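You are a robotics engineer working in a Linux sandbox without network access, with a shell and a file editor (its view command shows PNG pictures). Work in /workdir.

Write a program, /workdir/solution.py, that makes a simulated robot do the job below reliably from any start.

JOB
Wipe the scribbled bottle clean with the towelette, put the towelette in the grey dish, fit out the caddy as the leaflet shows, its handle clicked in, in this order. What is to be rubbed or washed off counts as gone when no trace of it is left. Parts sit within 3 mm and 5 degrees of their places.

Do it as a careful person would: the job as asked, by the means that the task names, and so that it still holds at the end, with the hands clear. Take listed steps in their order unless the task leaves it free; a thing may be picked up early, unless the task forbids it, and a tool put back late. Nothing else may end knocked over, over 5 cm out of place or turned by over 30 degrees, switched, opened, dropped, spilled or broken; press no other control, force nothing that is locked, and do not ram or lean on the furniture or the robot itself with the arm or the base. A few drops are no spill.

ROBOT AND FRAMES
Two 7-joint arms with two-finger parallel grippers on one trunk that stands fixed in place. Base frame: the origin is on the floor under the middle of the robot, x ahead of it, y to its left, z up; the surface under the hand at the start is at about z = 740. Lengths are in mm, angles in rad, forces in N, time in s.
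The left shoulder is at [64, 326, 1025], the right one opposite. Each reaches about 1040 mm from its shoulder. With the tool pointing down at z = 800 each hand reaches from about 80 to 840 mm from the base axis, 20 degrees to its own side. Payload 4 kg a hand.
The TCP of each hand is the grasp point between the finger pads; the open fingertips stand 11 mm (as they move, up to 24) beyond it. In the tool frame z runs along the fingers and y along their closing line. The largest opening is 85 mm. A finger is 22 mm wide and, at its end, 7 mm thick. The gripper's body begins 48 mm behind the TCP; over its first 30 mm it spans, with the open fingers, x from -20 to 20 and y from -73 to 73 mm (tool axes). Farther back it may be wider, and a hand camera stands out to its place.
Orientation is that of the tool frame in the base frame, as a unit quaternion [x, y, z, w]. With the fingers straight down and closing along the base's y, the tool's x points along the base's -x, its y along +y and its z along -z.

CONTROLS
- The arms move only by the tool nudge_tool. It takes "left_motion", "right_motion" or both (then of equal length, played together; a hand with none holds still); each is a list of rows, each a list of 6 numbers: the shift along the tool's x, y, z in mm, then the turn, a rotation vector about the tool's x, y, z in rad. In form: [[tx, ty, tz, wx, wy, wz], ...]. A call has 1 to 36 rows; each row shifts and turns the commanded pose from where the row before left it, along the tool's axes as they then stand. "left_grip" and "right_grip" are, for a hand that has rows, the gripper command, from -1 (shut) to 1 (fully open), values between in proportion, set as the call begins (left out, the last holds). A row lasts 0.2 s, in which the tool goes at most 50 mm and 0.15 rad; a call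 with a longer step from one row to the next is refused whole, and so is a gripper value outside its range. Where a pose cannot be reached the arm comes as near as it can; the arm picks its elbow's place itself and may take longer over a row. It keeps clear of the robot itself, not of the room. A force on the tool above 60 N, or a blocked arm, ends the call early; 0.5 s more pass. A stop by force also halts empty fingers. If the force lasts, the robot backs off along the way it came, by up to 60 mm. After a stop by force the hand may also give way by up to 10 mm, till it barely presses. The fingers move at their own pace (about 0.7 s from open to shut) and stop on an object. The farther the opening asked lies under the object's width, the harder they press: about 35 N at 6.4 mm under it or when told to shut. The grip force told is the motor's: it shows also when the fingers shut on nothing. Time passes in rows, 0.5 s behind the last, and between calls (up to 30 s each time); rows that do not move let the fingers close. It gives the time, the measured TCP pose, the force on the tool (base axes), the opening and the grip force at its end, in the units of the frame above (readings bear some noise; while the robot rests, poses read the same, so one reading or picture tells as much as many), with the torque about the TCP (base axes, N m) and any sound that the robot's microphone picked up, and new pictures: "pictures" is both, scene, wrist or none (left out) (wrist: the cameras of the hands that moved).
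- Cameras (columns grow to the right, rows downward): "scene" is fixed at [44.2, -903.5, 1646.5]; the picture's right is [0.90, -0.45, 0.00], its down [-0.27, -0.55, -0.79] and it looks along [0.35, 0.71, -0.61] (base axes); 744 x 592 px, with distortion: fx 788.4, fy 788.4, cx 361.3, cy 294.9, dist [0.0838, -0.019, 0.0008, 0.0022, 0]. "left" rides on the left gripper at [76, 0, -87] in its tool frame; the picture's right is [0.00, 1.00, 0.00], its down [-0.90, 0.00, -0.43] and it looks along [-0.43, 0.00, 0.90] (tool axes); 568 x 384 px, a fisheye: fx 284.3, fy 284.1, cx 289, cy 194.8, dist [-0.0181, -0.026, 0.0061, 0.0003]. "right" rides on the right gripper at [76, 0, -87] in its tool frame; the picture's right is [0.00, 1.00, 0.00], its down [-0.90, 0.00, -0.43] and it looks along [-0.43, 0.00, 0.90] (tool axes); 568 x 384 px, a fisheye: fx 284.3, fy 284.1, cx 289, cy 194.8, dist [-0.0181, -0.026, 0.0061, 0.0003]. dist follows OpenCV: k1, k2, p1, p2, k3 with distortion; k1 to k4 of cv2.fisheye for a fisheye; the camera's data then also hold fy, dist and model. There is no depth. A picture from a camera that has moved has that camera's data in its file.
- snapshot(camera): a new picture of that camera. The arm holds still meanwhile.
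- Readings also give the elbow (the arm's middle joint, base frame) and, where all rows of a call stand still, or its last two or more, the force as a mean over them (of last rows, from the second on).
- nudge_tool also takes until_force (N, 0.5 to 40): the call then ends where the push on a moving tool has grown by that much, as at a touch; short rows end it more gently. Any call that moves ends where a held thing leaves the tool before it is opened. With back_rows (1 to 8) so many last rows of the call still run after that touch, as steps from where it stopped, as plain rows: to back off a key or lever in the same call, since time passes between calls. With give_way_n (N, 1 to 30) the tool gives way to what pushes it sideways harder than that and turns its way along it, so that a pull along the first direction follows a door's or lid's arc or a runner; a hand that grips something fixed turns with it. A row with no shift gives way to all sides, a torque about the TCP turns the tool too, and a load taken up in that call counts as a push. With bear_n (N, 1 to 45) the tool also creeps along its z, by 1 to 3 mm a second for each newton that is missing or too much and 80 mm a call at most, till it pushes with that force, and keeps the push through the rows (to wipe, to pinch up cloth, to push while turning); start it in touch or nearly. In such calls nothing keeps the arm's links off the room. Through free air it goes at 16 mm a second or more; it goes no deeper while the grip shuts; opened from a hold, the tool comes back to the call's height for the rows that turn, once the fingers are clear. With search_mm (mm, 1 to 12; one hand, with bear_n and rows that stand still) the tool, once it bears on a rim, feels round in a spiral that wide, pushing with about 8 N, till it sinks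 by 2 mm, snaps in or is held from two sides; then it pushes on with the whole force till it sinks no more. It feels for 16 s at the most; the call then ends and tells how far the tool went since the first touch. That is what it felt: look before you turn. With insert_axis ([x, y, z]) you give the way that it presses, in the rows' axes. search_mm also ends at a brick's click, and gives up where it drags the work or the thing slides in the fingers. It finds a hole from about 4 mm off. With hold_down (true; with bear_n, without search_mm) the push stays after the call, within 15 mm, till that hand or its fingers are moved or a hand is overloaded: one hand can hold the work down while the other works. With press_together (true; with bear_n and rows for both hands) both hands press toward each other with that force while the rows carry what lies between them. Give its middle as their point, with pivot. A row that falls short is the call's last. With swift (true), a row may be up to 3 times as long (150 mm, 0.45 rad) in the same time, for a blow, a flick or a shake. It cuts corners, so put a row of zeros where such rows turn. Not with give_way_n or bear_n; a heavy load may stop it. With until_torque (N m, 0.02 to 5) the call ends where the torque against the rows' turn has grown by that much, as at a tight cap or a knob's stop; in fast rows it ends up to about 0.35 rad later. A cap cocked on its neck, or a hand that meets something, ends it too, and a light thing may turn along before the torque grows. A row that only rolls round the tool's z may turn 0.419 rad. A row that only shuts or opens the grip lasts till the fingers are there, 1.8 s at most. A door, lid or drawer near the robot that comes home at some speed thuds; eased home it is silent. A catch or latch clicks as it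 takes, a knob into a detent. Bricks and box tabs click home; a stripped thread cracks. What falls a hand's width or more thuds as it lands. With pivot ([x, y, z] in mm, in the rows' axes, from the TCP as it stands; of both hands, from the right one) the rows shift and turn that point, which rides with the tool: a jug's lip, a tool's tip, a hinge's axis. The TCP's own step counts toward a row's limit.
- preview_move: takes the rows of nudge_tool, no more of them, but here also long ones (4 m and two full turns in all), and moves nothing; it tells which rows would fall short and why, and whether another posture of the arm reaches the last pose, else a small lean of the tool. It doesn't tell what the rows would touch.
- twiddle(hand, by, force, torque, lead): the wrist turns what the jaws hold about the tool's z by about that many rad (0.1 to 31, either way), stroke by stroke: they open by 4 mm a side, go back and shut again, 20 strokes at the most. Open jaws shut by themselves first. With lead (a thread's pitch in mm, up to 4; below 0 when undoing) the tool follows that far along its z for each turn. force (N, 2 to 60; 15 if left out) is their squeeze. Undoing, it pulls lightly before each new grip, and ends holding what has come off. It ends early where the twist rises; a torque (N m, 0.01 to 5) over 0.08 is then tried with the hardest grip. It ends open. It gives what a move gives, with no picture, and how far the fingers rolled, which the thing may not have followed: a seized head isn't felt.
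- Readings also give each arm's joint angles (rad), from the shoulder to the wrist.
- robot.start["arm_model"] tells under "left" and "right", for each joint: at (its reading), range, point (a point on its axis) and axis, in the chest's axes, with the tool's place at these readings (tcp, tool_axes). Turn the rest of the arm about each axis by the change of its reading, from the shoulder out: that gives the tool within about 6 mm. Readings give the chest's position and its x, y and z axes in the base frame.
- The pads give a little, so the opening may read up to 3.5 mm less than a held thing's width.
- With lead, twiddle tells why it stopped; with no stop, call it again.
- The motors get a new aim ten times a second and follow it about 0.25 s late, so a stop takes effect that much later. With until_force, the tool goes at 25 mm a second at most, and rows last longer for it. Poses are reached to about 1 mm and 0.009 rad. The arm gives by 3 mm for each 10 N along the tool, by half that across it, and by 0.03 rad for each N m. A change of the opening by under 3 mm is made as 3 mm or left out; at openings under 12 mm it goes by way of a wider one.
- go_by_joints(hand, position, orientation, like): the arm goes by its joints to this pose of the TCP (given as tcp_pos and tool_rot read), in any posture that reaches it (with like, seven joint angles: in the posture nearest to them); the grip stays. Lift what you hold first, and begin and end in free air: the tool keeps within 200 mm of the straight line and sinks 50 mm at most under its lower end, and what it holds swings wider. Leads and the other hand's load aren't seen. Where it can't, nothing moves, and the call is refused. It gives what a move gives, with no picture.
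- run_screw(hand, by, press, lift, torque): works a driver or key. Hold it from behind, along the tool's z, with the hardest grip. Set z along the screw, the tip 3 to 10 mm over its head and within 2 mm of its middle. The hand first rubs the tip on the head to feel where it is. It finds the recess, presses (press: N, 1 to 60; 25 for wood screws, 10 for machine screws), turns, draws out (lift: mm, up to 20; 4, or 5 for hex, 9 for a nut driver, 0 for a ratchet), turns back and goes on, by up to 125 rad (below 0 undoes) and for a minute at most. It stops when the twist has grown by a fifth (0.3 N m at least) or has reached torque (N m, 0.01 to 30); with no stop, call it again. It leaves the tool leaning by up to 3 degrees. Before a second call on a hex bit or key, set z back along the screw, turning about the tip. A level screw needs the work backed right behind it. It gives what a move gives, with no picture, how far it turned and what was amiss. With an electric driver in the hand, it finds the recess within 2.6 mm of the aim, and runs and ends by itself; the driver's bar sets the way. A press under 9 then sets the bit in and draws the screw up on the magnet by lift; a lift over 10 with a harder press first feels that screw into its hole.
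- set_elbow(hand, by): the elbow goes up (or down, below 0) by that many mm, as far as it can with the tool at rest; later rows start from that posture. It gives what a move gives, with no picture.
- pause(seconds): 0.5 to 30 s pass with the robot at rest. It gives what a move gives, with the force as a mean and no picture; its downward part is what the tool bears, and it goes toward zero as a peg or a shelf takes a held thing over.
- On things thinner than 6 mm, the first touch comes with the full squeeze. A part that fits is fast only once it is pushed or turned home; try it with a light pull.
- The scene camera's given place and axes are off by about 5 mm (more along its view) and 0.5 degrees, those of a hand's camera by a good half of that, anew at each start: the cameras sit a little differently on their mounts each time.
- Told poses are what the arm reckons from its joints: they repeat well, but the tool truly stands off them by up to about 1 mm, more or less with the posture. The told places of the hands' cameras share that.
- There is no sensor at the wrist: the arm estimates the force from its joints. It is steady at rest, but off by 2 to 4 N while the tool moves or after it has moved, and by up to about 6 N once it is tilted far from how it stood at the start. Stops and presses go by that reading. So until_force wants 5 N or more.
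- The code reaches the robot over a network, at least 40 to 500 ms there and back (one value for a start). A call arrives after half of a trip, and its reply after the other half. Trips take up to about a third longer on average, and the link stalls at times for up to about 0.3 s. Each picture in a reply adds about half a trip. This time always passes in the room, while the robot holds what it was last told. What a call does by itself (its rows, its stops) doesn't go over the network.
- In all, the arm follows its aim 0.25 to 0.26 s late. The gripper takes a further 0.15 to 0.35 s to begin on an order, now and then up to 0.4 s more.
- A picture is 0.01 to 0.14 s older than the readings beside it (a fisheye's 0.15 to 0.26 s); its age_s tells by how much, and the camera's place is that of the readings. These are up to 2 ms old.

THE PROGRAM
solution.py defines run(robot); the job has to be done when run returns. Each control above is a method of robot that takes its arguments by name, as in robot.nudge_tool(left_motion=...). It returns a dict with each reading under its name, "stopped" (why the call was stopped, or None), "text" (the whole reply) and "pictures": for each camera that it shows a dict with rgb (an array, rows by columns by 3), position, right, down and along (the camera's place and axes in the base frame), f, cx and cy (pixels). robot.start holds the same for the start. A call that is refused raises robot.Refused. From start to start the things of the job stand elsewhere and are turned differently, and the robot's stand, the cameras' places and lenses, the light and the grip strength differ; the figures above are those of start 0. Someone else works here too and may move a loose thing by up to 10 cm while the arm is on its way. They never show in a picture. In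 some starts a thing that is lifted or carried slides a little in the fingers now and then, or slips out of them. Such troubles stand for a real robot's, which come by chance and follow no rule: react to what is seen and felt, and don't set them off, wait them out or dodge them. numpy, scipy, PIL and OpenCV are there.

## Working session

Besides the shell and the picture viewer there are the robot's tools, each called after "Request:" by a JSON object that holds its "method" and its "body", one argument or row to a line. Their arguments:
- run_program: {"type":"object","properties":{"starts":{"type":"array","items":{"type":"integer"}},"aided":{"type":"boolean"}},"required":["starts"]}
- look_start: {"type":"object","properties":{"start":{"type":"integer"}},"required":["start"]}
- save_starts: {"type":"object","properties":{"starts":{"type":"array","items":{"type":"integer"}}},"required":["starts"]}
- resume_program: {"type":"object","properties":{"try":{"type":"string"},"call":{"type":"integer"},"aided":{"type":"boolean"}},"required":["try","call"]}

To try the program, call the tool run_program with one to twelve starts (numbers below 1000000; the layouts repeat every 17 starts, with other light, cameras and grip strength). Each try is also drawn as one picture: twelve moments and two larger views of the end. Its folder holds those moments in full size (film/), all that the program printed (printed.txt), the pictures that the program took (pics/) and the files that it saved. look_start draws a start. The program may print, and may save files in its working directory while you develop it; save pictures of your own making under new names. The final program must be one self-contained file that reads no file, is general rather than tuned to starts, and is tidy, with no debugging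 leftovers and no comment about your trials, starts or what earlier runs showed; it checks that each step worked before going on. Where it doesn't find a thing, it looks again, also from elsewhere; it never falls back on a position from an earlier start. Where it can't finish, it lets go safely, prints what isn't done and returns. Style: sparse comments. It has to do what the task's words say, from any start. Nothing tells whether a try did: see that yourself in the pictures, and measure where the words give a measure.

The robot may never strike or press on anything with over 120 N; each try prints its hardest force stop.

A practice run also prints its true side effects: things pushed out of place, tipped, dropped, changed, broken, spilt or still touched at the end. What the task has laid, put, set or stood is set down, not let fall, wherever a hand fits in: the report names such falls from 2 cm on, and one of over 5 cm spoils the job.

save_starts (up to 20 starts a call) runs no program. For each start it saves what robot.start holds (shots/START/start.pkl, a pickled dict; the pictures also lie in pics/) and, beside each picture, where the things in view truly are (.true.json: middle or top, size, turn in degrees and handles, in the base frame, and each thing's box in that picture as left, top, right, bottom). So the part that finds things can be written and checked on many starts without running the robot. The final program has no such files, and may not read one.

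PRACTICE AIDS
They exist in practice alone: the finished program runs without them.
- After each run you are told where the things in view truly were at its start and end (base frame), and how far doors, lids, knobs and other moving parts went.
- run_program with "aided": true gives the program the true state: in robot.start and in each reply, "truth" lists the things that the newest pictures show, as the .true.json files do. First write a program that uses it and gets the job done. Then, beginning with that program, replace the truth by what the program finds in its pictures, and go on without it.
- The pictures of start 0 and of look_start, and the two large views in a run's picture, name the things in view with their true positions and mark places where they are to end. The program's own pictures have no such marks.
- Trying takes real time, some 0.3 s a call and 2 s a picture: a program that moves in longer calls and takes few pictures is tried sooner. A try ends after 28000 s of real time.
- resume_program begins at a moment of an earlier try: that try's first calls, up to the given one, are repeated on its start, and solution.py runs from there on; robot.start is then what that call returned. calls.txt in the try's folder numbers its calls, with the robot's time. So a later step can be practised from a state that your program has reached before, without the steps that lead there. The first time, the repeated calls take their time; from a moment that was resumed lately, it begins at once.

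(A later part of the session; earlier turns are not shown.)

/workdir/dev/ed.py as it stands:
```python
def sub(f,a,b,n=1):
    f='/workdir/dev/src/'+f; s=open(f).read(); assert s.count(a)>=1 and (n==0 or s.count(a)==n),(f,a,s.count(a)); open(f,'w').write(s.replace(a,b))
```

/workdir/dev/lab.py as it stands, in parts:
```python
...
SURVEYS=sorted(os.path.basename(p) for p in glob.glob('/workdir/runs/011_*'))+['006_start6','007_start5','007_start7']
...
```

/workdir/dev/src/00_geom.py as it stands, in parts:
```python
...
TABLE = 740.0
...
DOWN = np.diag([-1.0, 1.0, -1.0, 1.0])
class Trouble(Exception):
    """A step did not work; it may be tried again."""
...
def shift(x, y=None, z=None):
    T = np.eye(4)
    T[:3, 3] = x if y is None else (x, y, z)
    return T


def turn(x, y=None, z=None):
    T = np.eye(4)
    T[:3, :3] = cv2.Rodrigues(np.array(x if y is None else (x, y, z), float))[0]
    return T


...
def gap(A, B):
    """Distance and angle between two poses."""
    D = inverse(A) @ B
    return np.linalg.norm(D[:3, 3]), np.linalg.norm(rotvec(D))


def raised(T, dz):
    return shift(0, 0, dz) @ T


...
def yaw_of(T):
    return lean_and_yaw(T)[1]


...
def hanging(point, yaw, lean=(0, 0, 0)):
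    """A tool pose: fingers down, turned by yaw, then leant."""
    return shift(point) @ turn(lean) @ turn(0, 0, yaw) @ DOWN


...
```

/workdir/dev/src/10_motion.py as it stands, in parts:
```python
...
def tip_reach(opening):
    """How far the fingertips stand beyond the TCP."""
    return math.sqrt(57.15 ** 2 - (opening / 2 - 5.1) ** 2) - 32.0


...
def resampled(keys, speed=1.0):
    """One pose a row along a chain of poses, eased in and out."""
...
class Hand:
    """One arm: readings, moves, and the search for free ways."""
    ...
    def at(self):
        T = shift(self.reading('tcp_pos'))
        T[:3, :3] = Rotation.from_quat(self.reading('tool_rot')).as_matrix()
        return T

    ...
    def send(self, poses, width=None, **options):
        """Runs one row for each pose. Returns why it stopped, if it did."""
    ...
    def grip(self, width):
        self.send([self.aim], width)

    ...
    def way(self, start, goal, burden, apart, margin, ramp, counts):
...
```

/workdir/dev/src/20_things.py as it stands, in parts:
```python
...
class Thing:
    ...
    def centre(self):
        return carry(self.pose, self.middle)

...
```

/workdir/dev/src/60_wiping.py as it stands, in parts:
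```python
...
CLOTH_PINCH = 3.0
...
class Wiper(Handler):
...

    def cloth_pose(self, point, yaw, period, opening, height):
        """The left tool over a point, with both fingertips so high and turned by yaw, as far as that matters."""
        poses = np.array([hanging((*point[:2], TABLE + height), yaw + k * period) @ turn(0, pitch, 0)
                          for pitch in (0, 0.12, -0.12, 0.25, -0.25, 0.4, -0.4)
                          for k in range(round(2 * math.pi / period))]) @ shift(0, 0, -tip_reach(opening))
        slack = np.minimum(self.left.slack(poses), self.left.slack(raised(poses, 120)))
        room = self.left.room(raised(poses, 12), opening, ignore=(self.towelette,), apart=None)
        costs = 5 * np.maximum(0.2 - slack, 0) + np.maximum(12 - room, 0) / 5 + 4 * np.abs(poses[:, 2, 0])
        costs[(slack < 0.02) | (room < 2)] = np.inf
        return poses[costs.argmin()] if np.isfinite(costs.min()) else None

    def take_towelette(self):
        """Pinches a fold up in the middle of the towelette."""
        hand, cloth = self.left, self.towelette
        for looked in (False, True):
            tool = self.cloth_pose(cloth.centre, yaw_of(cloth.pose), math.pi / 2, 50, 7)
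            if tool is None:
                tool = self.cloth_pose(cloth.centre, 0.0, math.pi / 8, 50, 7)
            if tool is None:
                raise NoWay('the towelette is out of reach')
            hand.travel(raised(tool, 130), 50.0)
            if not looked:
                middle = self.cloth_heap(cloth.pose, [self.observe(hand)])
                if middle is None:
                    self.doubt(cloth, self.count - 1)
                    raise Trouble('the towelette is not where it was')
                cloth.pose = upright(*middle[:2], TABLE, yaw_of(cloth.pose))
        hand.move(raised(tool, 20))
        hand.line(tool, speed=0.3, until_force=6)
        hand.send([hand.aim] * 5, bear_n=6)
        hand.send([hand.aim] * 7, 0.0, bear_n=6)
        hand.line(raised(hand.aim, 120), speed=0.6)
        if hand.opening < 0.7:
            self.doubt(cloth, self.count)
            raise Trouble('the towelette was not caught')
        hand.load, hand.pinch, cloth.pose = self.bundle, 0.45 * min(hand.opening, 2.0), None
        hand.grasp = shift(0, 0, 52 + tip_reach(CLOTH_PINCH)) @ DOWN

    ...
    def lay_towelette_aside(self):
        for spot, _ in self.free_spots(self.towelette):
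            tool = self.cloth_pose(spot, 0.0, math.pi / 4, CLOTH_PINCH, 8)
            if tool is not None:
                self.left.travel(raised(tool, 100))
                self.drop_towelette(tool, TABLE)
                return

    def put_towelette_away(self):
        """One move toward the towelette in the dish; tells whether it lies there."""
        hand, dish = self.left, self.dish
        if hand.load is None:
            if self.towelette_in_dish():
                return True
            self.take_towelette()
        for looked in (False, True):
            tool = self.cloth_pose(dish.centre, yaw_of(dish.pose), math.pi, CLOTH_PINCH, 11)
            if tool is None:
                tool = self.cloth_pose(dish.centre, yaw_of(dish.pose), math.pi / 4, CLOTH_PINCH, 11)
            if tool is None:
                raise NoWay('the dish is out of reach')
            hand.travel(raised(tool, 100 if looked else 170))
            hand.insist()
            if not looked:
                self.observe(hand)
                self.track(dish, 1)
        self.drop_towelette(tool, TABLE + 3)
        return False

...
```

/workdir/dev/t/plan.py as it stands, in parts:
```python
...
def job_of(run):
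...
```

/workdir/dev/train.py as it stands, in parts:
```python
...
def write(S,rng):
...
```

```bash
cd /workdir/dev; python3 - <<'E'
from ed import sub
s=open('src/60_wiping.py').read()
a=s.index('    def cloth_pose('); b=s.index('    def take_towelette(')
s=s[:a]+'''    def cloth_pose(self, point, yaw, opening, height):
        """The left tool over a point with both fingertips so high, if possible square to the yaw; or None."""
        spins, pitches = np.array(list(itertools.product(np.arange(16) * math.pi / 8, np.arange(-3, 4) * 0.13))).T
        poses = np.array([hanging((*point[:2], TABLE + height), yaw + spin) @ turn(0, pitch, 0)
                          for spin, pitch in zip(spins, pitches)]) @ shift(0, 0, -tip_reach(opening))
        slack = np.minimum(self.left.slack(poses), self.left.slack(raised(poses, 120)))
        room = self.left.room(raised(poses, 12), opening, ignore=(self.towelette,), apart=None)
        costs = 7 * np.maximum(0.18 - slack, 0) + np.maximum(12 - room, 0) / 5
        costs += 3.5 * np.abs(pitches) + 0.6 * np.abs(np.sin(2 * spins)) + 0.05 * np.abs(np.sin(spins))
        costs[(slack < 0.02) | (room < 2)] = np.inf
        return poses[costs.argmin()] if np.isfinite(costs.min()) else None

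'''+s[b:]
open('src/60_wiping.py','w').write(s)
sub('60_wiping.py','''            tool = self.cloth_pose(cloth.centre, yaw_of(cloth.pose), math.pi / 2, 50, 7)
            if tool is None:
                tool = self.cloth_pose(cloth.centre, 0.0, math.pi / 8, 50, 7)
''','''            tool = self.cloth_pose(cloth.centre, yaw_of(cloth.pose), 50, 7)
''')
sub('60_wiping.py','self.cloth_pose(spot, 0.0, math.pi / 4, CLOTH_PINCH, 8)','self.cloth_pose(spot, 0.0, 70, 8)')
sub('60_wiping.py','''            tool = self.cloth_pose(dish.centre, yaw_of(dish.pose), math.pi, CLOTH_PINCH, 11)
            if tool is None:
                tool = self.cloth_pose(dish.centre, yaw_of(dish.pose), math.pi / 4, CLOTH_PINCH, 11)
''','''            tool = self.cloth_pose(dish.centre, yaw_of(dish.pose), CLOTH_PINCH, 11)
''')
sub('60_wiping.py','self.cloth_pose(spot, 0.0, 70, 8)','self.cloth_pose(spot, 0.0, CLOTH_PINCH, 8)')
E
cat build.sh nowipe.py; cat devlog.py | head -70; python3 - <<'E'
import sys; sys.path.insert(0,'/workdir/dev'); sys.path.insert(0,'/workdir/dev/t')
from plan import *
for run in SURVEYS[::2]:
    J=job_of(run); s=run[-7:]
    for t,o,hh in ((J.towelette,50,7),(J.dish,3,11)):
        T=J.cloth_pose(t.centre,yaw_of(t.pose),o,hh); s+=' | '+('None' if T is None else f'{t.centre[:2].round()} p{T[2,0]:.2f} y{yaw_of(T@DOWN):.2f} s{J.left.slack(T[None])[0]:.2f}')
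    print(s)
E
```

```text
#!/bin/sh
# build.sh final | dev [patch files]
cd /workdir/dev
if [ "$1" = final ]; then cat src/*.py > ../solution.py; else shift; cat src/*.py devlog.py "$@" hook.py > ../solution.py; fi
python3 -m py_compile ../solution.py && rm -rf ../__pycache__ && wc -l ../solution.py
Job.wipe = Job.put_towelette_away = lambda job: True
_LIMIT = [560]


# ---- development tracing (never in the final file)
_DEPTH = [0]
def _truth(job):
    out = getattr(job, '_truth', {}); job._truth = out; k = 0
    names = {'scribbled bottle':'conditioner bottle','hair oil bottle':'hair oil','bath foam bottle':'bath foam','hand cream tube':'hand cream','deodorant stick':'deodorant','talc shaker':'talc','carrying handle':'handle','toiletry caddy':'caddy','grey dish':'dish','divider stand':'stand'}
    seen = {}
    for t in job.reply.get('truth', []):
        if 'centre' in t: seen.setdefault(names.get(t['name'], t['name']), []).append(t)
    return seen
def _err(job, thing):
    if thing.pose is None: return 'none'
    c = thing.centre; s = f'{c.round()} y{math.degrees(yaw_of(thing.pose)):.0f} t{math.degrees(tilt_of(thing.pose)):.0f}'
    ts = _truth(job).get('short divider' if 'short' in thing.name else thing.name)
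    if ts:
        t = min(ts, key=lambda t: np.linalg.norm(c-t['centre']))
        s += f" ERR {(c-t['centre']).round(1)} {wrap(math.degrees(yaw_of(thing.pose))-t.get('yaw',0), 360 if 'oil' in thing.name else 180):.1f} t{t.get('tilt')}"
    return s
def _short(a):
    if isinstance(a, Thing): return a.name
    if isinstance(a, Hand): return a.side
    if isinstance(a, Grasp): return f'<{a.role} c{a.cost:.1f} w{a.width:.0f}>'
    if isinstance(a, np.ndarray): return f'{a[:3,3].round()}' if a.shape == (4, 4) else 'arr'
    if isinstance(a, (tuple, list)): return '(' + ' '.join(_short(x) for x in a[:5]) + ')' if len(a) < 6 else 'list'
    if isinstance(a, View): return f'view{a.number}'
    if isinstance(a, float): return f'{a:.2f}'
    return str(a)[:20]
def _p(*a): print(' '.join(' '.join(map(str, a)).split()).replace('[ ', '[').replace('. ', ' ').replace('.]', ']').join((' '*(len(a[0])-len(a[0].lstrip())), '')))
def _trace(name, after=None, enter=True):
    f = getattr(Job, name); static = isinstance(next(c.__dict__[name] for c in Job.__mro__ if name in c.__dict__), staticmethod)
    def g(job, *a, **k):
        head = f"{' '*_DEPTH[0]}[{len(job.robot.log)}] {name} {' '.join(_short(x) for x in a if isinstance(x, (Thing, Hand, Grasp)))}"
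        if enter: print(head)
        _snap(job, name+' '+' '.join(x.name for x in a if isinstance(x, Thing)))
        _DEPTH[0] += 1; note = job.robot.note; job.robot.note = name+' '+' '.join(x.name for x in a if isinstance(x, Thing))
        try:
            r = f(*a, **k) if static else f(job, *a, **k)
        except Exception as e:
            if not enter: print(head, 'RAISED', e)
            raise
        finally:
            _DEPTH[0] -= 1; job.robot.note = note
        if after or not enter: (print if name == 'survey' else _p)(head if not enter else '  '*_DEPTH[0]+'=', '->', after(job, r, *a) if after else _short(r))
        return r
    setattr(Job, name, g)
for _n in ('take', 'set_down', 'pass_on', 'seat', 'seat_handle', 'press_handle', 'recover', 'unload', 'take_towelette', 'drop_towelette', 'rub', 'let_go'): _trace(_n)
_trace('marked', lambda j, r, *a: r and (len(r[0]), len(r[1])), False); _trace('dislodge')
for _n in ('plan', 'lower', 'towelette_in_dish', 'inspect', 'review'): _trace(_n, enter=False)
_trace('survey', lambda j, r: '\n    '+'\n    '.join(t.name+' '+_err(j, t) for t in j.things))
_trace('track', lambda j, r, t, *a: _err(j, t)+(' misfit %.1f %.1f' % (j.misfit(t)[0], math.degrees(j.misfit(t)[1])) if t in j.places and j.over_caddy(t) else ''), False)
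_trace('side_view'); _trace('check_grasp', lambda j, r, h, *a: _err(j, h.load)+f' slid {(inverse(h.grasp) @ h.hold.pose)[:3,3].round(1)} {np.degrees(rotvec(inverse(h.grasp) @ h.hold.pose)).round(1)}', False)
_trace('locate', lambda j, r, t: _err(j, t)+(' LOOSE' if t.play is LOOSE else ''))
_trace('hunt', lambda j, r, *a: f'{_short(r[0])} {r[2]}', False)
_trace('read_label', lambda j, r, t: _err(j, t))
_trace('find_scribble', lambda j, r: _err(j, j.scribbled))
_trace('doubt', lambda j, r, *a: '', False)
for _n in ('close_on', 'close_gently'): _trace(_n, lambda j, r, h, g: f'{h.opening} {h.reading("finger_force")} {h.force}', False)
def _snap(job, label):
    name = lambda t: t and t.name
    plays = {id(v): k for k, v in globals().items() if k in ('STANDING', 'IN_SLOT', 'IN_CADDY', 'IN_HAND', 'LOOSE')}
    job.robot.snaps.append((len(job.robot.log), label, dict(
        things={t.name: (t.pose, t.since, plays.get(id(t.play)), t.doubted, t.front_known) for t in job.things},
        hands={h.side: (h.aim, name(h.load), h.grasp, h.hold and dict(h.hold.__dict__), h.pinch, h.busy) for h in job.hands},
        cams={s: (c.correction, c.gain) for s, c in job.cameras.items()}, views=[v.number for v in job.views], count=job.count,
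        waiting=[t.name for t in job.waiting], fitted=[t.name for t in job.fitted], walls=list(job.walls), table=job.table_sides,
        places={t.name: p for t, p in job.places.items()})))
_add_view = Job.add_view
def _av(job, camera, picture, tcp, balls):
    v = _add_view(job, camera, picture, tcp, balls)
start17 | [353. 119.] p-0.13 y3.14 s0.25 | [363. 390.] p-0.13 y3.14 s0.21
start19 | [503. 119.] p0.00 y3.14 s0.37 | [513. 390.] p0.00 y-1.57 s0.31
start21 | [503.  69.] p0.00 y0.00 s0.24 | [513. 340.] p0.00 y-1.57 s0.31
start26 | [453.  69.] p0.00 y0.00 s0.29 | [463. 340.] p0.00 y-1.57 s0.20
start28 | [453.  19.] p0.00 y0.00 s0.38 | [463. 290.] p0.00 y-1.57 s0.20
start30 | [453. 169.] p0.00 y3.14 s0.23 | [463. 440.] p0.00 y-1.57 s0.23
_start6 | [353.  69.] p0.00 y0.00 s0.16 | [363. 340.] p-0.13 y3.14 s0.20
_start7 | [353. 169.] p-0.13 y3.14 s0.21 | [363. 440.] p-0.13 y3.14 s0.22
```

```bash
cd /workdir/dev; cat > inject.py <<'E'

# ---- practice only: the hand opens in mid-carry, to exercise the recovery code
_LIMIT = [700]
_follow = Hand.follow
def _drop_follow(hand, way, width=None):
    job, t = hand.cell, hand.load
    if not hasattr(job, '_todo'):
        job._rng = np.random.default_rng(int(1000 * job.robot.start['pictures']['left']['f']))
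        job._todo = _CHOOSE(job, job._rng)
    if t in job._todo and gap(way[0][0], way[-1][-1])[0] > 120:
        job._todo.remove(t)
        poses = [T for leg in way for T in resampled(leg)]
        k = max(int(len(poses) * job._rng.uniform(0.15, 1.0)), 2)
        opening = hand.opening
        hand.send(poses[:k - 1]); hand.send(poses[k - 1:k + 2], min(opening + 14, 85)); hand.send([hand.aim] * 4); hand.grip(0.0)
        raise Trouble(f'TEST DROP {t.name} at {hand.at[:3, 3].round()}')
    return _follow(hand, way, width)
Hand.follow = _drop_follow
def _CHOOSE(job, rng):
    return [job.handle, job.dividers[rng.choice([0, 0, 1, 2])], job.bottles[rng.integers(6)]]
E
./build.sh dev nowipe.py inject.py
```

```text
3006 ../solution.py
```

Request:
{"method": "run_program", "body": {
  "starts": [124,125,126,127,128,129,130,131,132,133,134,135],
  "aided": true
}}

```text
start 124: the program ran to its end; ended at 618 s after 316 calls; force stops 0; side effects: none; picture: runs/020_start124/film.png
truly, at the start (base frame, mm): towelette middle [403.0, 119.0, 745.0], its own corners [[344.0, 192.0, 740.0], [337.0, 63.0, 741.0], [461.0, 51.0, 742.0], [469.0, 187.0, 740.0]], 92% lying open; scribbled bottle middle [391.0, -4.0, 806.0], turned -172.0 degrees; grey dish top [413.0, 390.0, 743.0], turned -90.0 degrees; toiletry caddy middle [553.0, 110.0, 775.0], turned -88.0 degrees; long divider middle [675.0, 417.0, 783.0], turned -106.0 degrees; short divider middle [598.0, 439.0, 783.0], turned -106.0 degrees; short divider middle [636.0, 428.0, 783.0], turned -106.0 degrees; bath foam bottle middle [491.0, -353.0, 803.0], turned -165.0 degrees; hair oil bottle middle [595.0, -88.0, 804.0], turned -102.0 degrees; talc shaker middle [697.0, -87.0, 797.0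], turned 7.0 degrees; hand cream tube middle [607.0, -268.0, 800.0], turned -154.0 degrees; deodorant stick middle [418.0, -182.0, 796.0], turned -137.0 degrees; carrying handle middle [713.0, 406.0, 815.0], turned -106.0 degrees; grey dish middle [413.0, 390.0, 751.0], turned -90.0 degrees; divider stand middle [656.0, 422.0, 752.0], turned -106.0 degrees
truly, at the end (base frame, mm): towelette middle [403.0, 119.0, 745.0], its own corners [[344.0, 192.0, 740.0], [337.0, 63.0, 741.0], [461.0, 51.0, 742.0], [469.0, 187.0, 740.0]], 92% lying open; scribbled bottle middle [588.0, 187.0, 810.0], turned -87.0 degrees; grey dish top [413.0, 390.0, 743.0], turned -90.0 degrees; toiletry caddy middle [555.0, 110.0, 775.0], turned -88.0 degrees; long divider middle [555.0, 110.0, 782.0], turned -88.0 degrees; short divider middle [554.0, 148.0, 782.0], turned 2.0 degrees; short divider middle [556.0, 72.0, 782.0], turned 2.0 degrees; bath foam bottle middle [593.0, 35.0, 807.0], turned -88.0 degrees; hair oil bottle middle [590.0, 111.0, 808.0], turned -87.0 degrees; talc shaker middle [522.0, 33.0, 801.0], turned 146.0 degrees; hand cream tube middle [518.0, 185.0, 804.0], turned 92.0 degrees; deodorant stick middle [520.0, 108.0, 800.0], turned 91.0 degrees; carrying handle middle [555.0, 110.0, 862.0], turned 92.0 degrees; grey dish middle [413.0, 390.0, 751.0], turned -90.0 degrees; soap saucer middle [446.0, -630.0, 751.0], turned -86.0 degrees; orange miniature middle [587.0, -620.0, 779.0], turned -90.0 degrees
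real 1001 cpu 33 [314] let_go 
 [314] recover

start 125: the program ran to its end; ended at 193 s after 68 calls; force stops 0; side effects: none; picture: runs/020_start125/film.png
truly, at the start (base frame, mm): towelette middle [353.0, 69.0, 745.0], its own corners [[294.0, 142.0, 740.0], [287.0, 13.0, 741.0], [411.0, 1.0, 742.0], [419.0, 137.0, 740.0]], 92% lying open; scribbled bottle middle [388.0, -182.0, 806.0], turned -6.0 degrees; grey dish top [363.0, 340.0, 743.0], turned -90.0 degrees; toiletry caddy middle [575.0, 53.0, 775.0], turned -98.0 degrees; long divider middle [592.0, 359.0, 783.0], turned -82.0 degrees; short divider middle [513.0, 348.0, 783.0], turned -82.0 degrees; short divider middle [552.0, 354.0, 783.0], turned -82.0 degrees; bath foam bottle middle [425.0, -381.0, 803.0], turned -44.0 degrees; hair oil bottle middle [614.0, -195.0, 804.0], turned -40.0 degrees; talc shaker middle [329.0, -74.0, 797.0], turned -144.0 degrees; hand cream tube middle [590.0, -321.0, 800.0], turned 75.0 degrees; deodorant stick middle [466.0, -209.0, 796.0], turned 58.0 degrees; carrying handle middle [631.0, 365.0, 815.0], turned -82.0 degrees; divider stand middle [572.0, 356.0, 752.0], turned -82.0 degrees; grey dish middle [363.0, 340.0, 751.0], turned -90.0 degrees; leaflet middle [821.0, 14.0, 873.0], turned -92.0 degrees
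truly, at the end (base frame, mm): towelette middle [353.0, 69.0, 745.0], its own corners [[294.0, 142.0, 740.0], [287.0, 13.0, 741.0], [411.0, 1.0, 742.0], [419.0, 137.0, 740.0]], 92% lying open; scribbled bottle middle [388.0, -182.0, 806.0], turned -6.0 degrees; grey dish top [363.0, 340.0, 743.0], turned -90.0 degrees; toiletry caddy middle [575.0, 53.0, 775.0], turned -98.0 degrees; long divider middle [622.0, 347.0, 772.0], turned -89.0 degrees; short divider middle [513.0, 348.0, 783.0], turned -82.0 degrees; short divider middle [552.0, 354.0, 783.0], turned -82.0 degrees; bath foam bottle middle [425.0, -381.0, 803.0], turned -44.0 degrees; hair oil bottle middle [614.0, -195.0, 804.0], turned -40.0 degrees; talc shaker middle [329.0, -74.0, 797.0], turned -144.0 degrees; hand cream tube middle [590.0, -321.0, 800.0], turned 75.0 degrees; deodorant stick middle [466.0, -209.0, 796.0], turned 58.0 degrees; carrying handle middle [631.0, 365.0, 815.0], turned -82.0 degrees; grey dish middle [363.0, 340.0, 751.0], turned -90.0 degrees; divider stand middle [572.0, 356.0, 752.0], turned -82.0 degrees; orange miniature middle [537.0, -670.0, 779.0], turned -90.0 degrees
real 310 cpu 49   [68] dislodge long divider
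   [68] doubt long divider ->

start 126: the program ran to its end; ended at 165 s after 71 calls; force stops 0; side effects: none; picture: runs/020_start126/film.png
truly, at the start (base frame, mm): towelette middle [353.0, 169.0, 745.0], its own corners [[294.0, 242.0, 740.0], [287.0, 113.0, 741.0], [411.0, 101.0, 742.0], [419.0, 237.0, 740.0]], 92% lying open; scribbled bottle middle [380.0, -57.0, 806.0], turned -171.0 degrees; grey dish top [363.0, 440.0, 743.0], turned -90.0 degrees; toiletry caddy middle [513.0, 102.0, 775.0], turned -96.0 degrees; long divider middle [622.0, 458.0, 783.0], turned -94.0 degrees; short divider middle [542.0, 464.0, 783.0], turned -94.0 degrees; short divider middle [582.0, 461.0, 783.0], turned -94.0 degrees; bath foam bottle middle [343.0, -139.0, 803.0], turned -28.0 degrees; hair oil bottle middle [531.0, -80.0, 804.0], turned -8.0 degrees; talc shaker middle [651.0, -64.0, 797.0], turned 149.0 degrees; hand cream tube middle [462.0, -80.0, 800.0], turned 7.0 degrees; deodorant stick middle [308.0, -227.0, 796.0], turned 91.0 degrees; carrying handle middle [662.0, 455.0, 815.0], turned -94.0 degrees; divider stand middle [602.0, 460.0, 752.0], turned -94.0 degrees; grey dish middle [363.0, 440.0, 751.0], turned -90.0 degrees; leaflet middle [815.0, 142.0, 873.0], turned -86.0 degrees
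truly, at the end (base frame, mm): towelette middle [353.0, 169.0, 745.0], its own corners [[294.0, 242.0, 740.0], [287.0, 113.0, 741.0], [411.0, 101.0, 742.0], [419.0, 237.0, 740.0]], 92% lying open; scribbled bottle middle [380.0, -57.0, 806.0], turned -171.0 degrees; toiletry caddy middle [513.0, 102.0, 775.0], turned -96.0 degrees; long divider middle [646.0, 424.0, 765.0], turned -108.0 degrees; short divider middle [542.0, 464.0, 783.0], turned -94.0 degrees; short divider middle [582.0, 461.0, 783.0], turned -94.0 degrees; bath foam bottle middle [343.0, -139.0, 803.0], turned -28.0 degrees; hair oil bottle middle [531.0, -80.0, 804.0], turned -8.0 degrees; talc shaker middle [651.0, -64.0, 797.0], turned 149.0 degrees; hand cream tube middle [462.0, -80.0, 800.0], turned 7.0 degrees; deodorant stick middle [308.0, -227.0, 796.0], turned 91.0 degrees; carrying handle middle [662.0, 455.0, 815.0], turned -94.0 degrees; orange miniature middle [537.0, -570.0, 779.0], turned -90.0 degrees; grey dish middle [363.0, 440.0, 751.0], turned -90.0 degrees; soap saucer middle [396.0, -580.0, 751.0], turned -86.0 degrees; red miniature middle [603.0, -570.0, 779.0], turned -90.0 degrees
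real 268 cpu 36   [71] dislodge long divider
   [71] doubt long divider ->

start 127: the program ran to its end; ended at 173 s after 76 calls; force stops 0; side effects: none; picture: runs/020_start127/film.png
truly, at the start (base frame, mm): towelette middle [503.0, 169.0, 745.0], its own corners [[444.0, 242.0, 740.0], [437.0, 113.0, 741.0], [561.0, 101.0, 742.0], [569.0, 237.0, 740.0]], 92% lying open; scribbled bottle middle [549.0, -171.0, 806.0], turned -163.0 degrees; grey dish top [513.0, 440.0, 743.0], turned -90.0 degrees; toiletry caddy middle [669.0, 156.0, 775.0], turned -84.0 degrees; long divider middle [766.0, 462.0, 783.0], turned -92.0 degrees; short divider middle [686.0, 465.0, 783.0], turned -92.0 degrees; short divider middle [726.0, 463.0, 783.0], turned -92.0 degrees; bath foam bottle middle [579.0, -97.0, 803.0], turned -13.0 degrees; hair oil bottle middle [518.0, -304.0, 804.0], turned 166.0 degrees; talc shaker middle [766.0, -32.0, 797.0], turned -46.0 degrees; hand cream tube middle [678.0, -73.0, 800.0], turned 153.0 degrees; deodorant stick middle [697.0, -253.0, 796.0], turned 71.0 degrees; carrying handle middle [806.0, 460.0, 815.0], turned -92.0 degrees; grey dish middle [513.0, 440.0, 751.0], turned -90.0 degrees
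truly, at the end (base frame, mm): towelette middle [503.0, 169.0, 745.0], its own corners [[444.0, 242.0, 740.0], [437.0, 113.0, 741.0], [561.0, 101.0, 742.0], [569.0, 237.0, 740.0]], 92% lying open; scribbled bottle middle [549.0, -171.0, 806.0], turned -163.0 degrees; grey dish top [513.0, 440.0, 743.0], turned -90.0 degrees; toiletry caddy middle [669.0, 156.0, 775.0], turned -84.0 degrees; long divider middle [801.0, 460.0, 765.0], turned -92.0 degrees; short divider middle [686.0, 465.0, 783.0], turned -92.0 degrees; short divider middle [726.0, 463.0, 783.0], turned -92.0 degrees; bath foam bottle middle [579.0, -97.0, 803.0], turned -13.0 degrees; hair oil bottle middle [518.0, -304.0, 804.0], turned 166.0 degrees; talc shaker middle [766.0, -32.0, 797.0], turned -46.0 degrees; hand cream tube middle [678.0, -73.0, 800.0], turned 153.0 degrees; deodorant stick middle [697.0, -253.0, 796.0], turned 71.0 degrees; carrying handle middle [806.0, 460.0, 815.0], turned -92.0 degrees; grey dish middle [513.0, 440.0, 751.0], turned -90.0 degrees; soap saucer middle [546.0, -580.0, 751.0], turned -86.0 degrees; guest soap middle [478.0, -665.0, 753.0], turned -98.0 degrees
real 261 cpu 29   [76] dislodge long divider
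   [76] doubt long divider ->

start 128: the program ran to its end; ended at 894 s after 411 calls; force stops 0; side effects: none; picture: runs/020_start128/film.png
truly, at the start (base frame, mm): towelette middle [453.0, 69.0, 745.0], its own corners [[394.0, 142.0, 740.0], [387.0, 13.0, 741.0], [511.0, 1.0, 742.0], [519.0, 137.0, 740.0]], 92% lying open; scribbled bottle middle [675.0, -309.0, 806.0], turned 179.0 degrees; grey dish top [463.0, 340.0, 743.0], turned -90.0 degrees; toiletry caddy middle [636.0, 28.0, 775.0], turned 93.0 degrees; long divider middle [698.0, 376.0, 783.0], turned -68.0 degrees; short divider middle [624.0, 346.0, 783.0], turned -68.0 degrees; short divider middle [661.0, 361.0, 783.0], turned -68.0 degrees; bath foam bottle middle [425.0, -196.0, 803.0], turned 23.0 degrees; hair oil bottle middle [482.0, -271.0, 804.0], turned -178.0 degrees; talc shaker middle [615.0, -182.0, 797.0], turned 154.0 degrees; hand cream tube middle [752.0, -361.0, 800.0], turned -172.0 degrees; deodorant stick middle [504.0, -82.0, 796.0], turned 26.0 degrees; carrying handle middle [735.0, 392.0, 815.0], turned -68.0 degrees; grey dish middle [463.0, 340.0, 751.0], turned -90.0 degrees
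truly, at the end (base frame, mm): towelette middle [453.0, 69.0, 745.0], its own corners [[394.0, 142.0, 740.0], [387.0, 13.0, 741.0], [511.0, 1.0, 742.0], [519.0, 137.0, 740.0]], 92% lying open; scribbled bottle middle [669.0, 109.0, 810.0], turned 93.0 degrees; grey dish top [463.0, 340.0, 743.0], turned -90.0 degrees; toiletry caddy middle [637.0, 32.0, 775.0], turned 93.0 degrees; long divider middle [637.0, 32.0, 782.0], turned -87.0 degrees; short divider middle [635.0, 70.0, 782.0], turned 3.0 degrees; short divider middle [639.0, -6.0, 782.0], turned 3.0 degrees; bath foam bottle middle [675.0, -44.0, 807.0], turned -87.0 degrees; hair oil bottle middle [671.0, 34.0, 808.0], turned -88.0 degrees; talc shaker middle [605.0, -47.0, 801.0], turned 72.0 degrees; hand cream tube middle [597.0, 107.0, 804.0], turned -88.0 degrees; deodorant stick middle [602.0, 31.0, 800.0], turned -89.0 degrees; carrying handle middle [637.0, 32.0, 862.0], turned -87.0 degrees; grey dish middle [463.0, 340.0, 751.0], turned -90.0 degrees; soap saucer middle [496.0, -680.0, 751.0], turned -86.0 degrees; divider stand middle [680.0, 369.0, 752.0], turned -68.0 degrees
real 1343 cpu 47 [409] let_go 
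 [409] recover

start 129: the program ran to its end; ended at 769 s after 360 calls; force stops 0; side effects: none; picture: runs/020_start129/film.png
truly, at the start (base frame, mm): towelette middle [503.0, 19.0, 745.0], its own corners [[444.0, 92.0, 740.0], [437.0, -37.0, 741.0], [561.0, -49.0, 742.0], [569.0, 87.0, 740.0]], 92% lying open; scribbled bottle middle [511.0, -325.0, 806.0], turned -63.0 degrees; grey dish top [513.0, 290.0, 743.0], turned -90.0 degrees; toiletry caddy middle [666.0, -8.0, 775.0], turned -87.0 degrees; long divider middle [724.0, 336.0, 783.0], turned -95.0 degrees; short divider middle [645.0, 343.0, 783.0], turned -95.0 degrees; short divider middle [685.0, 339.0, 783.0], turned -95.0 degrees; bath foam bottle middle [811.0, -458.0, 803.0], turned 61.0 degrees; hair oil bottle middle [450.0, -198.0, 804.0], turned -71.0 degrees; talc shaker middle [817.0, -53.0, 797.0], turned -98.0 degrees; hand cream tube middle [782.0, -350.0, 800.0], turned 73.0 degrees; deodorant stick middle [823.0, -255.0, 796.0], turned -136.0 degrees; carrying handle middle [764.0, 332.0, 815.0], turned -95.0 degrees; grey dish middle [513.0, 290.0, 751.0], turned -90.0 degrees; divider stand middle [704.0, 338.0, 752.0], turned -95.0 degrees
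truly, at the end (base frame, mm): towelette middle [501.0, 26.0, 742.0], its own corners [[443.0, 104.0, 740.0], [434.0, -41.0, 741.0], [558.0, -53.0, 740.0], [568.0, 96.0, 740.0]], 100% lying open; scribbled bottle middle [700.0, 69.0, 810.0], turned -86.0 degrees; grey dish top [513.0, 290.0, 743.0], turned -90.0 degrees; toiletry caddy middle [667.0, -9.0, 775.0], turned -87.0 degrees; long divider middle [667.0, -9.0, 782.0], turned -87.0 degrees; short divider middle [665.0, 29.0, 782.0], turned 3.0 degrees; short divider middle [669.0, -47.0, 782.0], turned -177.0 degrees; bath foam bottle middle [706.0, -83.0, 807.0], turned 93.0 degrees; hair oil bottle middle [703.0, -8.0, 808.0], turned -88.0 degrees; talc shaker middle [636.0, -88.0, 801.0], turned -139.0 degrees; hand cream tube middle [628.0, 67.0, 804.0], turned 93.0 degrees; deodorant stick middle [631.0, -9.0, 800.0], turned -87.0 degrees; carrying handle middle [868.0, 421.0, 748.0], turned -89.0 degrees; grey dish middle [513.0, 290.0, 751.0], turned -90.0 degrees; rack post middle [676.0, 682.0, 795.0], turned 90.0 degrees; divider stand middle [704.0, 338.0, 752.0], turned -95.0 degrees
real 1203 cpu 39   [360] dislodge handle
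   [360] doubt handle ->

start 130: the program ran to its end; ended at 151 s after 66 calls; force stops 0; side effects: none; picture: runs/020_start130/film.png
truly, at the start (base frame, mm): towelette middle [453.0, 19.0, 745.0], its own corners [[394.0, 92.0, 740.0], [387.0, -37.0, 741.0], [511.0, -49.0, 742.0], [519.0, 87.0, 740.0]], 92% lying open; scribbled bottle middle [596.0, -279.0, 806.0], turned -50.0 degrees; grey dish top [463.0, 290.0, 743.0], turned -90.0 degrees; toiletry caddy middle [641.0, -90.0, 775.0], turned -96.0 degrees; long divider middle [675.0, 311.0, 783.0], turned -99.0 degrees; short divider middle [596.0, 324.0, 783.0], turned -99.0 degrees; short divider middle [635.0, 318.0, 783.0], turned -99.0 degrees; bath foam bottle middle [542.0, -381.0, 803.0], turned 122.0 degrees; hair oil bottle middle [776.0, -59.0, 804.0], turned -54.0 degrees; talc shaker middle [797.0, -314.0, 797.0], turned 23.0 degrees; hand cream tube middle [482.0, -235.0, 800.0], turned -21.0 degrees; deodorant stick middle [816.0, -433.0, 796.0], turned 143.0 degrees; carrying handle middle [714.0, 305.0, 815.0], turned -99.0 degrees; grey dish middle [463.0, 290.0, 751.0], turned -90.0 degrees
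truly, at the end (base frame, mm): towelette middle [453.0, 19.0, 745.0], its own corners [[394.0, 92.0, 740.0], [387.0, -37.0, 741.0], [511.0, -49.0, 742.0], [519.0, 87.0, 740.0]], 92% lying open; scribbled bottle middle [596.0, -279.0, 806.0], turned -50.0 degrees; grey dish top [463.0, 290.0, 743.0], turned -90.0 degrees; toiletry caddy middle [641.0, -90.0, 775.0], turned -96.0 degrees; long divider middle [704.0, 306.0, 765.0], turned -100.0 degrees; short divider middle [596.0, 324.0, 783.0], turned -99.0 degrees; short divider middle [635.0, 318.0, 783.0], turned -99.0 degrees; bath foam bottle middle [542.0, -381.0, 803.0], turned 122.0 degrees; hair oil bottle middle [776.0, -59.0, 804.0], turned -54.0 degrees; talc shaker middle [797.0, -314.0, 797.0], turned 23.0 degrees; hand cream tube middle [482.0, -235.0, 800.0], turned -21.0 degrees; deodorant stick middle [816.0, -433.0, 796.0], turned 143.0 degrees; carrying handle middle [714.0, 305.0, 815.0], turned -99.0 degrees; grey dish middle [463.0, 290.0, 751.0], turned -90.0 degrees; rack post middle [568.0, 682.0, 795.0], turned 90.0 degrees; corner cap middle [510.0, 682.0, 764.0], turned 90.0 degrees
real 254 cpu 33   [66] dislodge long divider
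   [66] doubt long divider ->

start 131: the program ran to its end; ended at 765 s after 411 calls; force stops 0; side effects: none; picture: runs/020_start131/film.png
truly, at the start (base frame, mm): towelette middle [453.0, 119.0, 745.0], its own corners [[394.0, 192.0, 740.0], [387.0, 63.0, 741.0], [511.0, 51.0, 742.0], [519.0, 187.0, 740.0]], 92% lying open; scribbled bottle middle [451.0, -81.0, 806.0], turned 139.0 degrees; grey dish top [463.0, 390.0, 743.0], turned -90.0 degrees; toiletry caddy middle [619.0, 92.0, 775.0], turned 85.0 degrees; long divider middle [691.0, 441.0, 783.0], turned -103.0 degrees; short divider middle [613.0, 459.0, 783.0], turned -103.0 degrees; short divider middle [652.0, 450.0, 783.0], turned -103.0 degrees; bath foam bottle middle [402.0, -266.0, 803.0], turned -54.0 degrees; hair oil bottle middle [753.0, 78.0, 804.0], turned -80.0 degrees; talc shaker middle [622.0, -337.0, 797.0], turned 150.0 degrees; hand cream tube middle [607.0, -206.0, 800.0], turned 123.0 degrees; deodorant stick middle [477.0, -324.0, 796.0], turned 18.0 degrees; carrying handle middle [730.0, 432.0, 815.0], turned -103.0 degrees; grey dish middle [463.0, 390.0, 751.0], turned -90.0 degrees; divider stand middle [672.0, 445.0, 752.0], turned -103.0 degrees
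truly, at the end (base frame, mm): towelette middle [453.0, 119.0, 745.0], its own corners [[394.0, 192.0, 740.0], [387.0, 63.0, 741.0], [511.0, 51.0, 742.0], [519.0, 187.0, 740.0]], 92% lying open; scribbled bottle middle [663.0, 165.0, 810.0], turned 86.0 degrees; grey dish top [463.0, 390.0, 743.0], turned -90.0 degrees; toiletry caddy middle [621.0, 91.0, 775.0], turned 85.0 degrees; long divider middle [621.0, 91.0, 782.0], turned -95.0 degrees; short divider middle [624.0, 129.0, 782.0], turned -5.0 degrees; short divider middle [618.0, 53.0, 782.0], turned -5.0 degrees; bath foam bottle middle [650.0, 11.0, 807.0], turned -96.0 degrees; hair oil bottle middle [656.0, 88.0, 808.0], turned -95.0 degrees; talc shaker middle [580.0, 18.0, 801.0], turned -120.0 degrees; hand cream tube middle [592.0, 171.0, 804.0], turned 86.0 degrees; deodorant stick middle [586.0, 94.0, 800.0], turned -93.0 degrees; carrying handle middle [621.0, 91.0, 862.0], turned -95.0 degrees; grey dish middle [463.0, 390.0, 751.0], turned -90.0 degrees; soap saucer middle [496.0, -630.0, 751.0], turned -86.0 degrees; orange miniature middle [637.0, -620.0, 779.0], turned -90.0 degrees
real 1202 cpu 36 [409] let_go 
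 [409] recover

start 132: the program ran to its end; ended at 163 s after 54 calls; force stops 0; side effects: none; picture: runs/020_start132/film.png
truly, at the start (base frame, mm): towelette middle [453.0, 169.0, 745.0], its own corners [[394.0, 242.0, 740.0], [387.0, 113.0, 741.0], [511.0, 101.0, 742.0], [519.0, 237.0, 740.0]], 92% lying open; scribbled bottle middle [658.0, -122.0, 806.0], turned -61.0 degrees; grey dish top [463.0, 440.0, 743.0], turned -90.0 degrees; toiletry caddy middle [625.0, 185.0, 775.0], turned -95.0 degrees; long divider middle [689.0, 496.0, 783.0], turned -78.0 degrees; short divider middle [611.0, 479.0, 783.0], turned -78.0 degrees; short divider middle [650.0, 488.0, 783.0], turned -78.0 degrees; bath foam bottle middle [572.0, -73.0, 803.0], turned -60.0 degrees; hair oil bottle middle [604.0, -251.0, 804.0], turned -140.0 degrees; talc shaker middle [680.0, -20.0, 797.0], turned 158.0 degrees; hand cream tube middle [497.0, -284.0, 800.0], turned -27.0 degrees; deodorant stick middle [459.0, -94.0, 796.0], turned 41.0 degrees; carrying handle middle [728.0, 505.0, 815.0], turned -78.0 degrees; grey dish middle [463.0, 440.0, 751.0], turned -90.0 degrees
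truly, at the end (base frame, mm): towelette middle [453.0, 169.0, 745.0], its own corners [[394.0, 242.0, 740.0], [387.0, 113.0, 741.0], [511.0, 101.0, 742.0], [519.0, 237.0, 740.0]], 92% lying open; scribbled bottle middle [658.0, -122.0, 806.0], turned -61.0 degrees; grey dish top [463.0, 440.0, 743.0], turned -90.0 degrees; toiletry caddy middle [625.0, 185.0, 775.0], turned -95.0 degrees; long divider middle [689.0, 496.0, 783.0], turned -78.0 degrees; short divider middle [611.0, 479.0, 783.0], turned -78.0 degrees; short divider middle [650.0, 488.0, 783.0], turned -78.0 degrees; bath foam bottle middle [572.0, -73.0, 803.0], turned -60.0 degrees; hair oil bottle middle [604.0, -251.0, 804.0], turned -140.0 degrees; talc shaker middle [680.0, -20.0, 797.0], turned 158.0 degrees; hand cream tube middle [497.0, -284.0, 800.0], turned -27.0 degrees; deodorant stick middle [459.0, -94.0, 796.0], turned 41.0 degrees; carrying handle middle [728.0, 505.0, 815.0], turned -78.0 degrees; grey dish middle [463.0, 440.0, 751.0], turned -90.0 degrees; soap saucer middle [496.0, -580.0, 751.0], turned -86.0 degrees; orange miniature middle [637.0, -570.0, 779.0], turned -90.0 degrees
real 237 cpu 20 [54] let_go 
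 [54] recover

start 133: the program ran to its end; ended at 444 s after 164 calls; force stops 0; side effects: none; picture: runs/020_start133/film.png
truly, at the start (base frame, mm): towelette middle [403.0, 19.0, 745.0], its own corners [[344.0, 92.0, 740.0], [337.0, -37.0, 741.0], [461.0, -49.0, 742.0], [469.0, 87.0, 740.0]], 92% lying open; scribbled bottle middle [458.0, -294.0, 806.0], turned -157.0 degrees; grey dish top [413.0, 290.0, 743.0], turned -90.0 degrees; toiletry caddy middle [576.0, -30.0, 775.0], turned -92.0 degrees; long divider middle [677.0, 329.0, 783.0], turned -99.0 degrees; short divider middle [598.0, 342.0, 783.0], turned -99.0 degrees; short divider middle [637.0, 335.0, 783.0], turned -99.0 degrees; bath foam bottle middle [452.0, -122.0, 803.0], turned 114.0 degrees; hair oil bottle middle [721.0, 96.0, 804.0], turned -148.0 degrees; talc shaker middle [473.0, -443.0, 797.0], turned -45.0 degrees; hand cream tube middle [700.0, -321.0, 800.0], turned 176.0 degrees; deodorant stick middle [554.0, -284.0, 796.0], turned -43.0 degrees; carrying handle middle [716.0, 323.0, 815.0], turned -99.0 degrees; grey dish middle [413.0, 290.0, 751.0], turned -90.0 degrees; divider stand middle [657.0, 332.0, 752.0], turned -99.0 degrees; leaflet middle [877.0, -3.0, 873.0], turned -92.0 degrees
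truly, at the end (base frame, mm): towelette middle [403.0, 20.0, 745.0], its own corners [[344.0, 92.0, 740.0], [337.0, -37.0, 741.0], [461.0, -49.0, 742.0], [469.0, 88.0, 740.0]], 92% lying open; scribbled bottle middle [458.0, -294.0, 806.0], turned -157.0 degrees; grey dish top [413.0, 290.0, 743.0], turned -90.0 degrees; toiletry caddy middle [585.0, -39.0, 775.0], turned -90.0 degrees; long divider middle [422.0, 87.0, 779.0], turned -11.0 degrees; short divider middle [598.0, 342.0, 783.0], turned -99.0 degrees; short divider middle [636.0, 336.0, 783.0], turned -99.0 degrees; bath foam bottle middle [452.0, -122.0, 803.0], turned 114.0 degrees; hair oil bottle middle [721.0, 96.0, 804.0], turned -148.0 degrees; talc shaker middle [473.0, -443.0, 797.0], turned -45.0 degrees; hand cream tube middle [700.0, -321.0, 800.0], turned 176.0 degrees; deodorant stick middle [554.0, -284.0, 796.0], turned -43.0 degrees; carrying handle middle [716.0, 323.0, 815.0], turned -99.0 degrees; grey dish middle [413.0, 290.0, 751.0], turned -90.0 degrees; divider stand middle [657.0, 332.0, 752.0], turned -99.0 degrees; soap saucer middle [446.0, -730.0, 751.0], turned -86.0 degrees
real 749 cpu 23  [159] unload right
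  [161] doubt long divider ->

start 134: the program ran to its end; ended at 1061 s after 455 calls; force stops 0; side effects: none; picture: runs/020_start134/film.png
truly, at the start (base frame, mm): towelette middle [403.0, 119.0, 745.0], its own corners [[344.0, 192.0, 740.0], [337.0, 63.0, 741.0], [461.0, 51.0, 742.0], [469.0, 187.0, 740.0]], 92% lying open; scribbled bottle middle [585.0, -148.0, 806.0], turned 61.0 degrees; grey dish top [413.0, 390.0, 743.0], turned -90.0 degrees; toiletry caddy middle [570.0, 87.0, 775.0], turned -82.0 degrees; long divider middle [660.0, 416.0, 783.0], turned -107.0 degrees; short divider middle [583.0, 439.0, 783.0], turned -107.0 degrees; short divider middle [622.0, 428.0, 783.0], turned -107.0 degrees; bath foam bottle middle [487.0, -171.0, 803.0], turned 79.0 degrees; hair oil bottle middle [598.0, -238.0, 804.0], turned 65.0 degrees; talc shaker middle [396.0, -280.0, 797.0], turned -64.0 degrees; hand cream tube middle [365.0, -167.0, 800.0], turned 71.0 degrees; deodorant stick middle [413.0, -44.0, 796.0], turned 102.0 degrees; carrying handle middle [698.0, 405.0, 815.0], turned -107.0 degrees; grey dish middle [413.0, 390.0, 751.0], turned -90.0 degrees
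truly, at the end (base frame, mm): towelette middle [403.0, 119.0, 745.0], its own corners [[344.0, 192.0, 740.0], [337.0, 63.0, 741.0], [461.0, 51.0, 742.0], [469.0, 187.0, 740.0]], 92% lying open; scribbled bottle middle [595.0, 168.0, 810.0], turned -82.0 degrees; grey dish top [413.0, 390.0, 743.0], turned -90.0 degrees; toiletry caddy middle [569.0, 88.0, 775.0], turned -82.0 degrees; long divider middle [569.0, 88.0, 782.0], turned -82.0 degrees; short divider middle [564.0, 125.0, 782.0], turned 7.0 degrees; short divider middle [575.0, 50.0, 782.0], turned 8.0 degrees; bath foam bottle middle [615.0, 17.0, 807.0], turned -81.0 degrees; hair oil bottle middle [604.0, 92.0, 808.0], turned -82.0 degrees; talc shaker middle [544.0, 8.0, 801.0], turned 89.0 degrees; hand cream tube middle [523.0, 158.0, 804.0], turned -83.0 degrees; deodorant stick middle [535.0, 82.0, 800.0], turned 98.0 degrees; carrying handle middle [569.0, 88.0, 862.0], turned 98.0 degrees; grey dish middle [413.0, 390.0, 751.0], turned -90.0 degrees; soap saucer middle [446.0, -630.0, 751.0], turned -86.0 degrees; orange miniature middle [587.0, -620.0, 779.0], turned -90.0 degrees
real 1638 cpu 71 [452] let_go 
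 [452] recover

start 135: the program ran to its end; ended at 934 s after 404 calls; force stops 0; side effects: none; picture: runs/020_start135/film.png
truly, at the start (base frame, mm): towelette middle [403.0, 19.0, 745.0], its own corners [[344.0, 92.0, 740.0], [337.0, -37.0, 741.0], [461.0, -49.0, 742.0], [469.0, 87.0, 740.0]], 92% lying open; scribbled bottle middle [405.0, -305.0, 806.0], turned 35.0 degrees; grey dish top [413.0, 290.0, 743.0], turned -90.0 degrees; toiletry caddy middle [601.0, 6.0, 775.0], turned 64.0 degrees; long divider middle [602.0, 339.0, 783.0], turned -92.0 degrees; short divider middle [522.0, 342.0, 783.0], turned -92.0 degrees; short divider middle [562.0, 340.0, 783.0], turned -92.0 degrees; bath foam bottle middle [493.0, -196.0, 803.0], turned -70.0 degrees; hair oil bottle middle [688.0, -250.0, 804.0], turned -34.0 degrees; talc shaker middle [528.0, -377.0, 797.0], turned -122.0 degrees; hand cream tube middle [385.0, -390.0, 800.0], turned -65.0 degrees; deodorant stick middle [775.0, -407.0, 796.0], turned -70.0 degrees; carrying handle middle [642.0, 338.0, 815.0], turned -92.0 degrees; grey dish middle [413.0, 290.0, 751.0], turned -90.0 degrees; divider stand middle [582.0, 340.0, 752.0], turned -92.0 degrees; leaflet middle [869.0, -95.0, 873.0], turned -89.0 degrees
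truly, at the end (base frame, mm): towelette middle [403.0, 19.0, 745.0], its own corners [[344.0, 92.0, 740.0], [337.0, -37.0, 741.0], [461.0, -49.0, 742.0], [469.0, 87.0, 740.0]], 92% lying open; scribbled bottle middle [669.0, 61.0, 810.0], turned 62.0 degrees; grey dish top [413.0, 290.0, 743.0], turned -90.0 degrees; toiletry caddy middle [603.0, 7.0, 775.0], turned 64.0 degrees; long divider middle [603.0, 7.0, 782.0], turned -116.0 degrees; short divider middle [620.0, 42.0, 782.0], turned -26.0 degrees; short divider middle [587.0, -27.0, 782.0], turned -26.0 degrees; bath foam bottle middle [603.0, -77.0, 807.0], turned 66.0 degrees; hair oil bottle middle [635.0, -8.0, 808.0], turned -116.0 degrees; talc shaker middle [539.0, -46.0, 801.0], turned -5.0 degrees; hand cream tube middle [605.0, 91.0, 804.0], turned -116.0 degrees; deodorant stick middle [572.0, 23.0, 800.0], turned 62.0 degrees; carrying handle middle [603.0, 7.0, 862.0], turned 64.0 degrees; grey dish middle [413.0, 290.0, 751.0], turned -90.0 degrees; divider stand middle [582.0, 340.0, 752.0], turned -92.0 degrees; soap saucer middle [446.0, -730.0, 751.0], turned -86.0 degrees
real 1396 cpu 35 [402] let_go 
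 [402] recover
```

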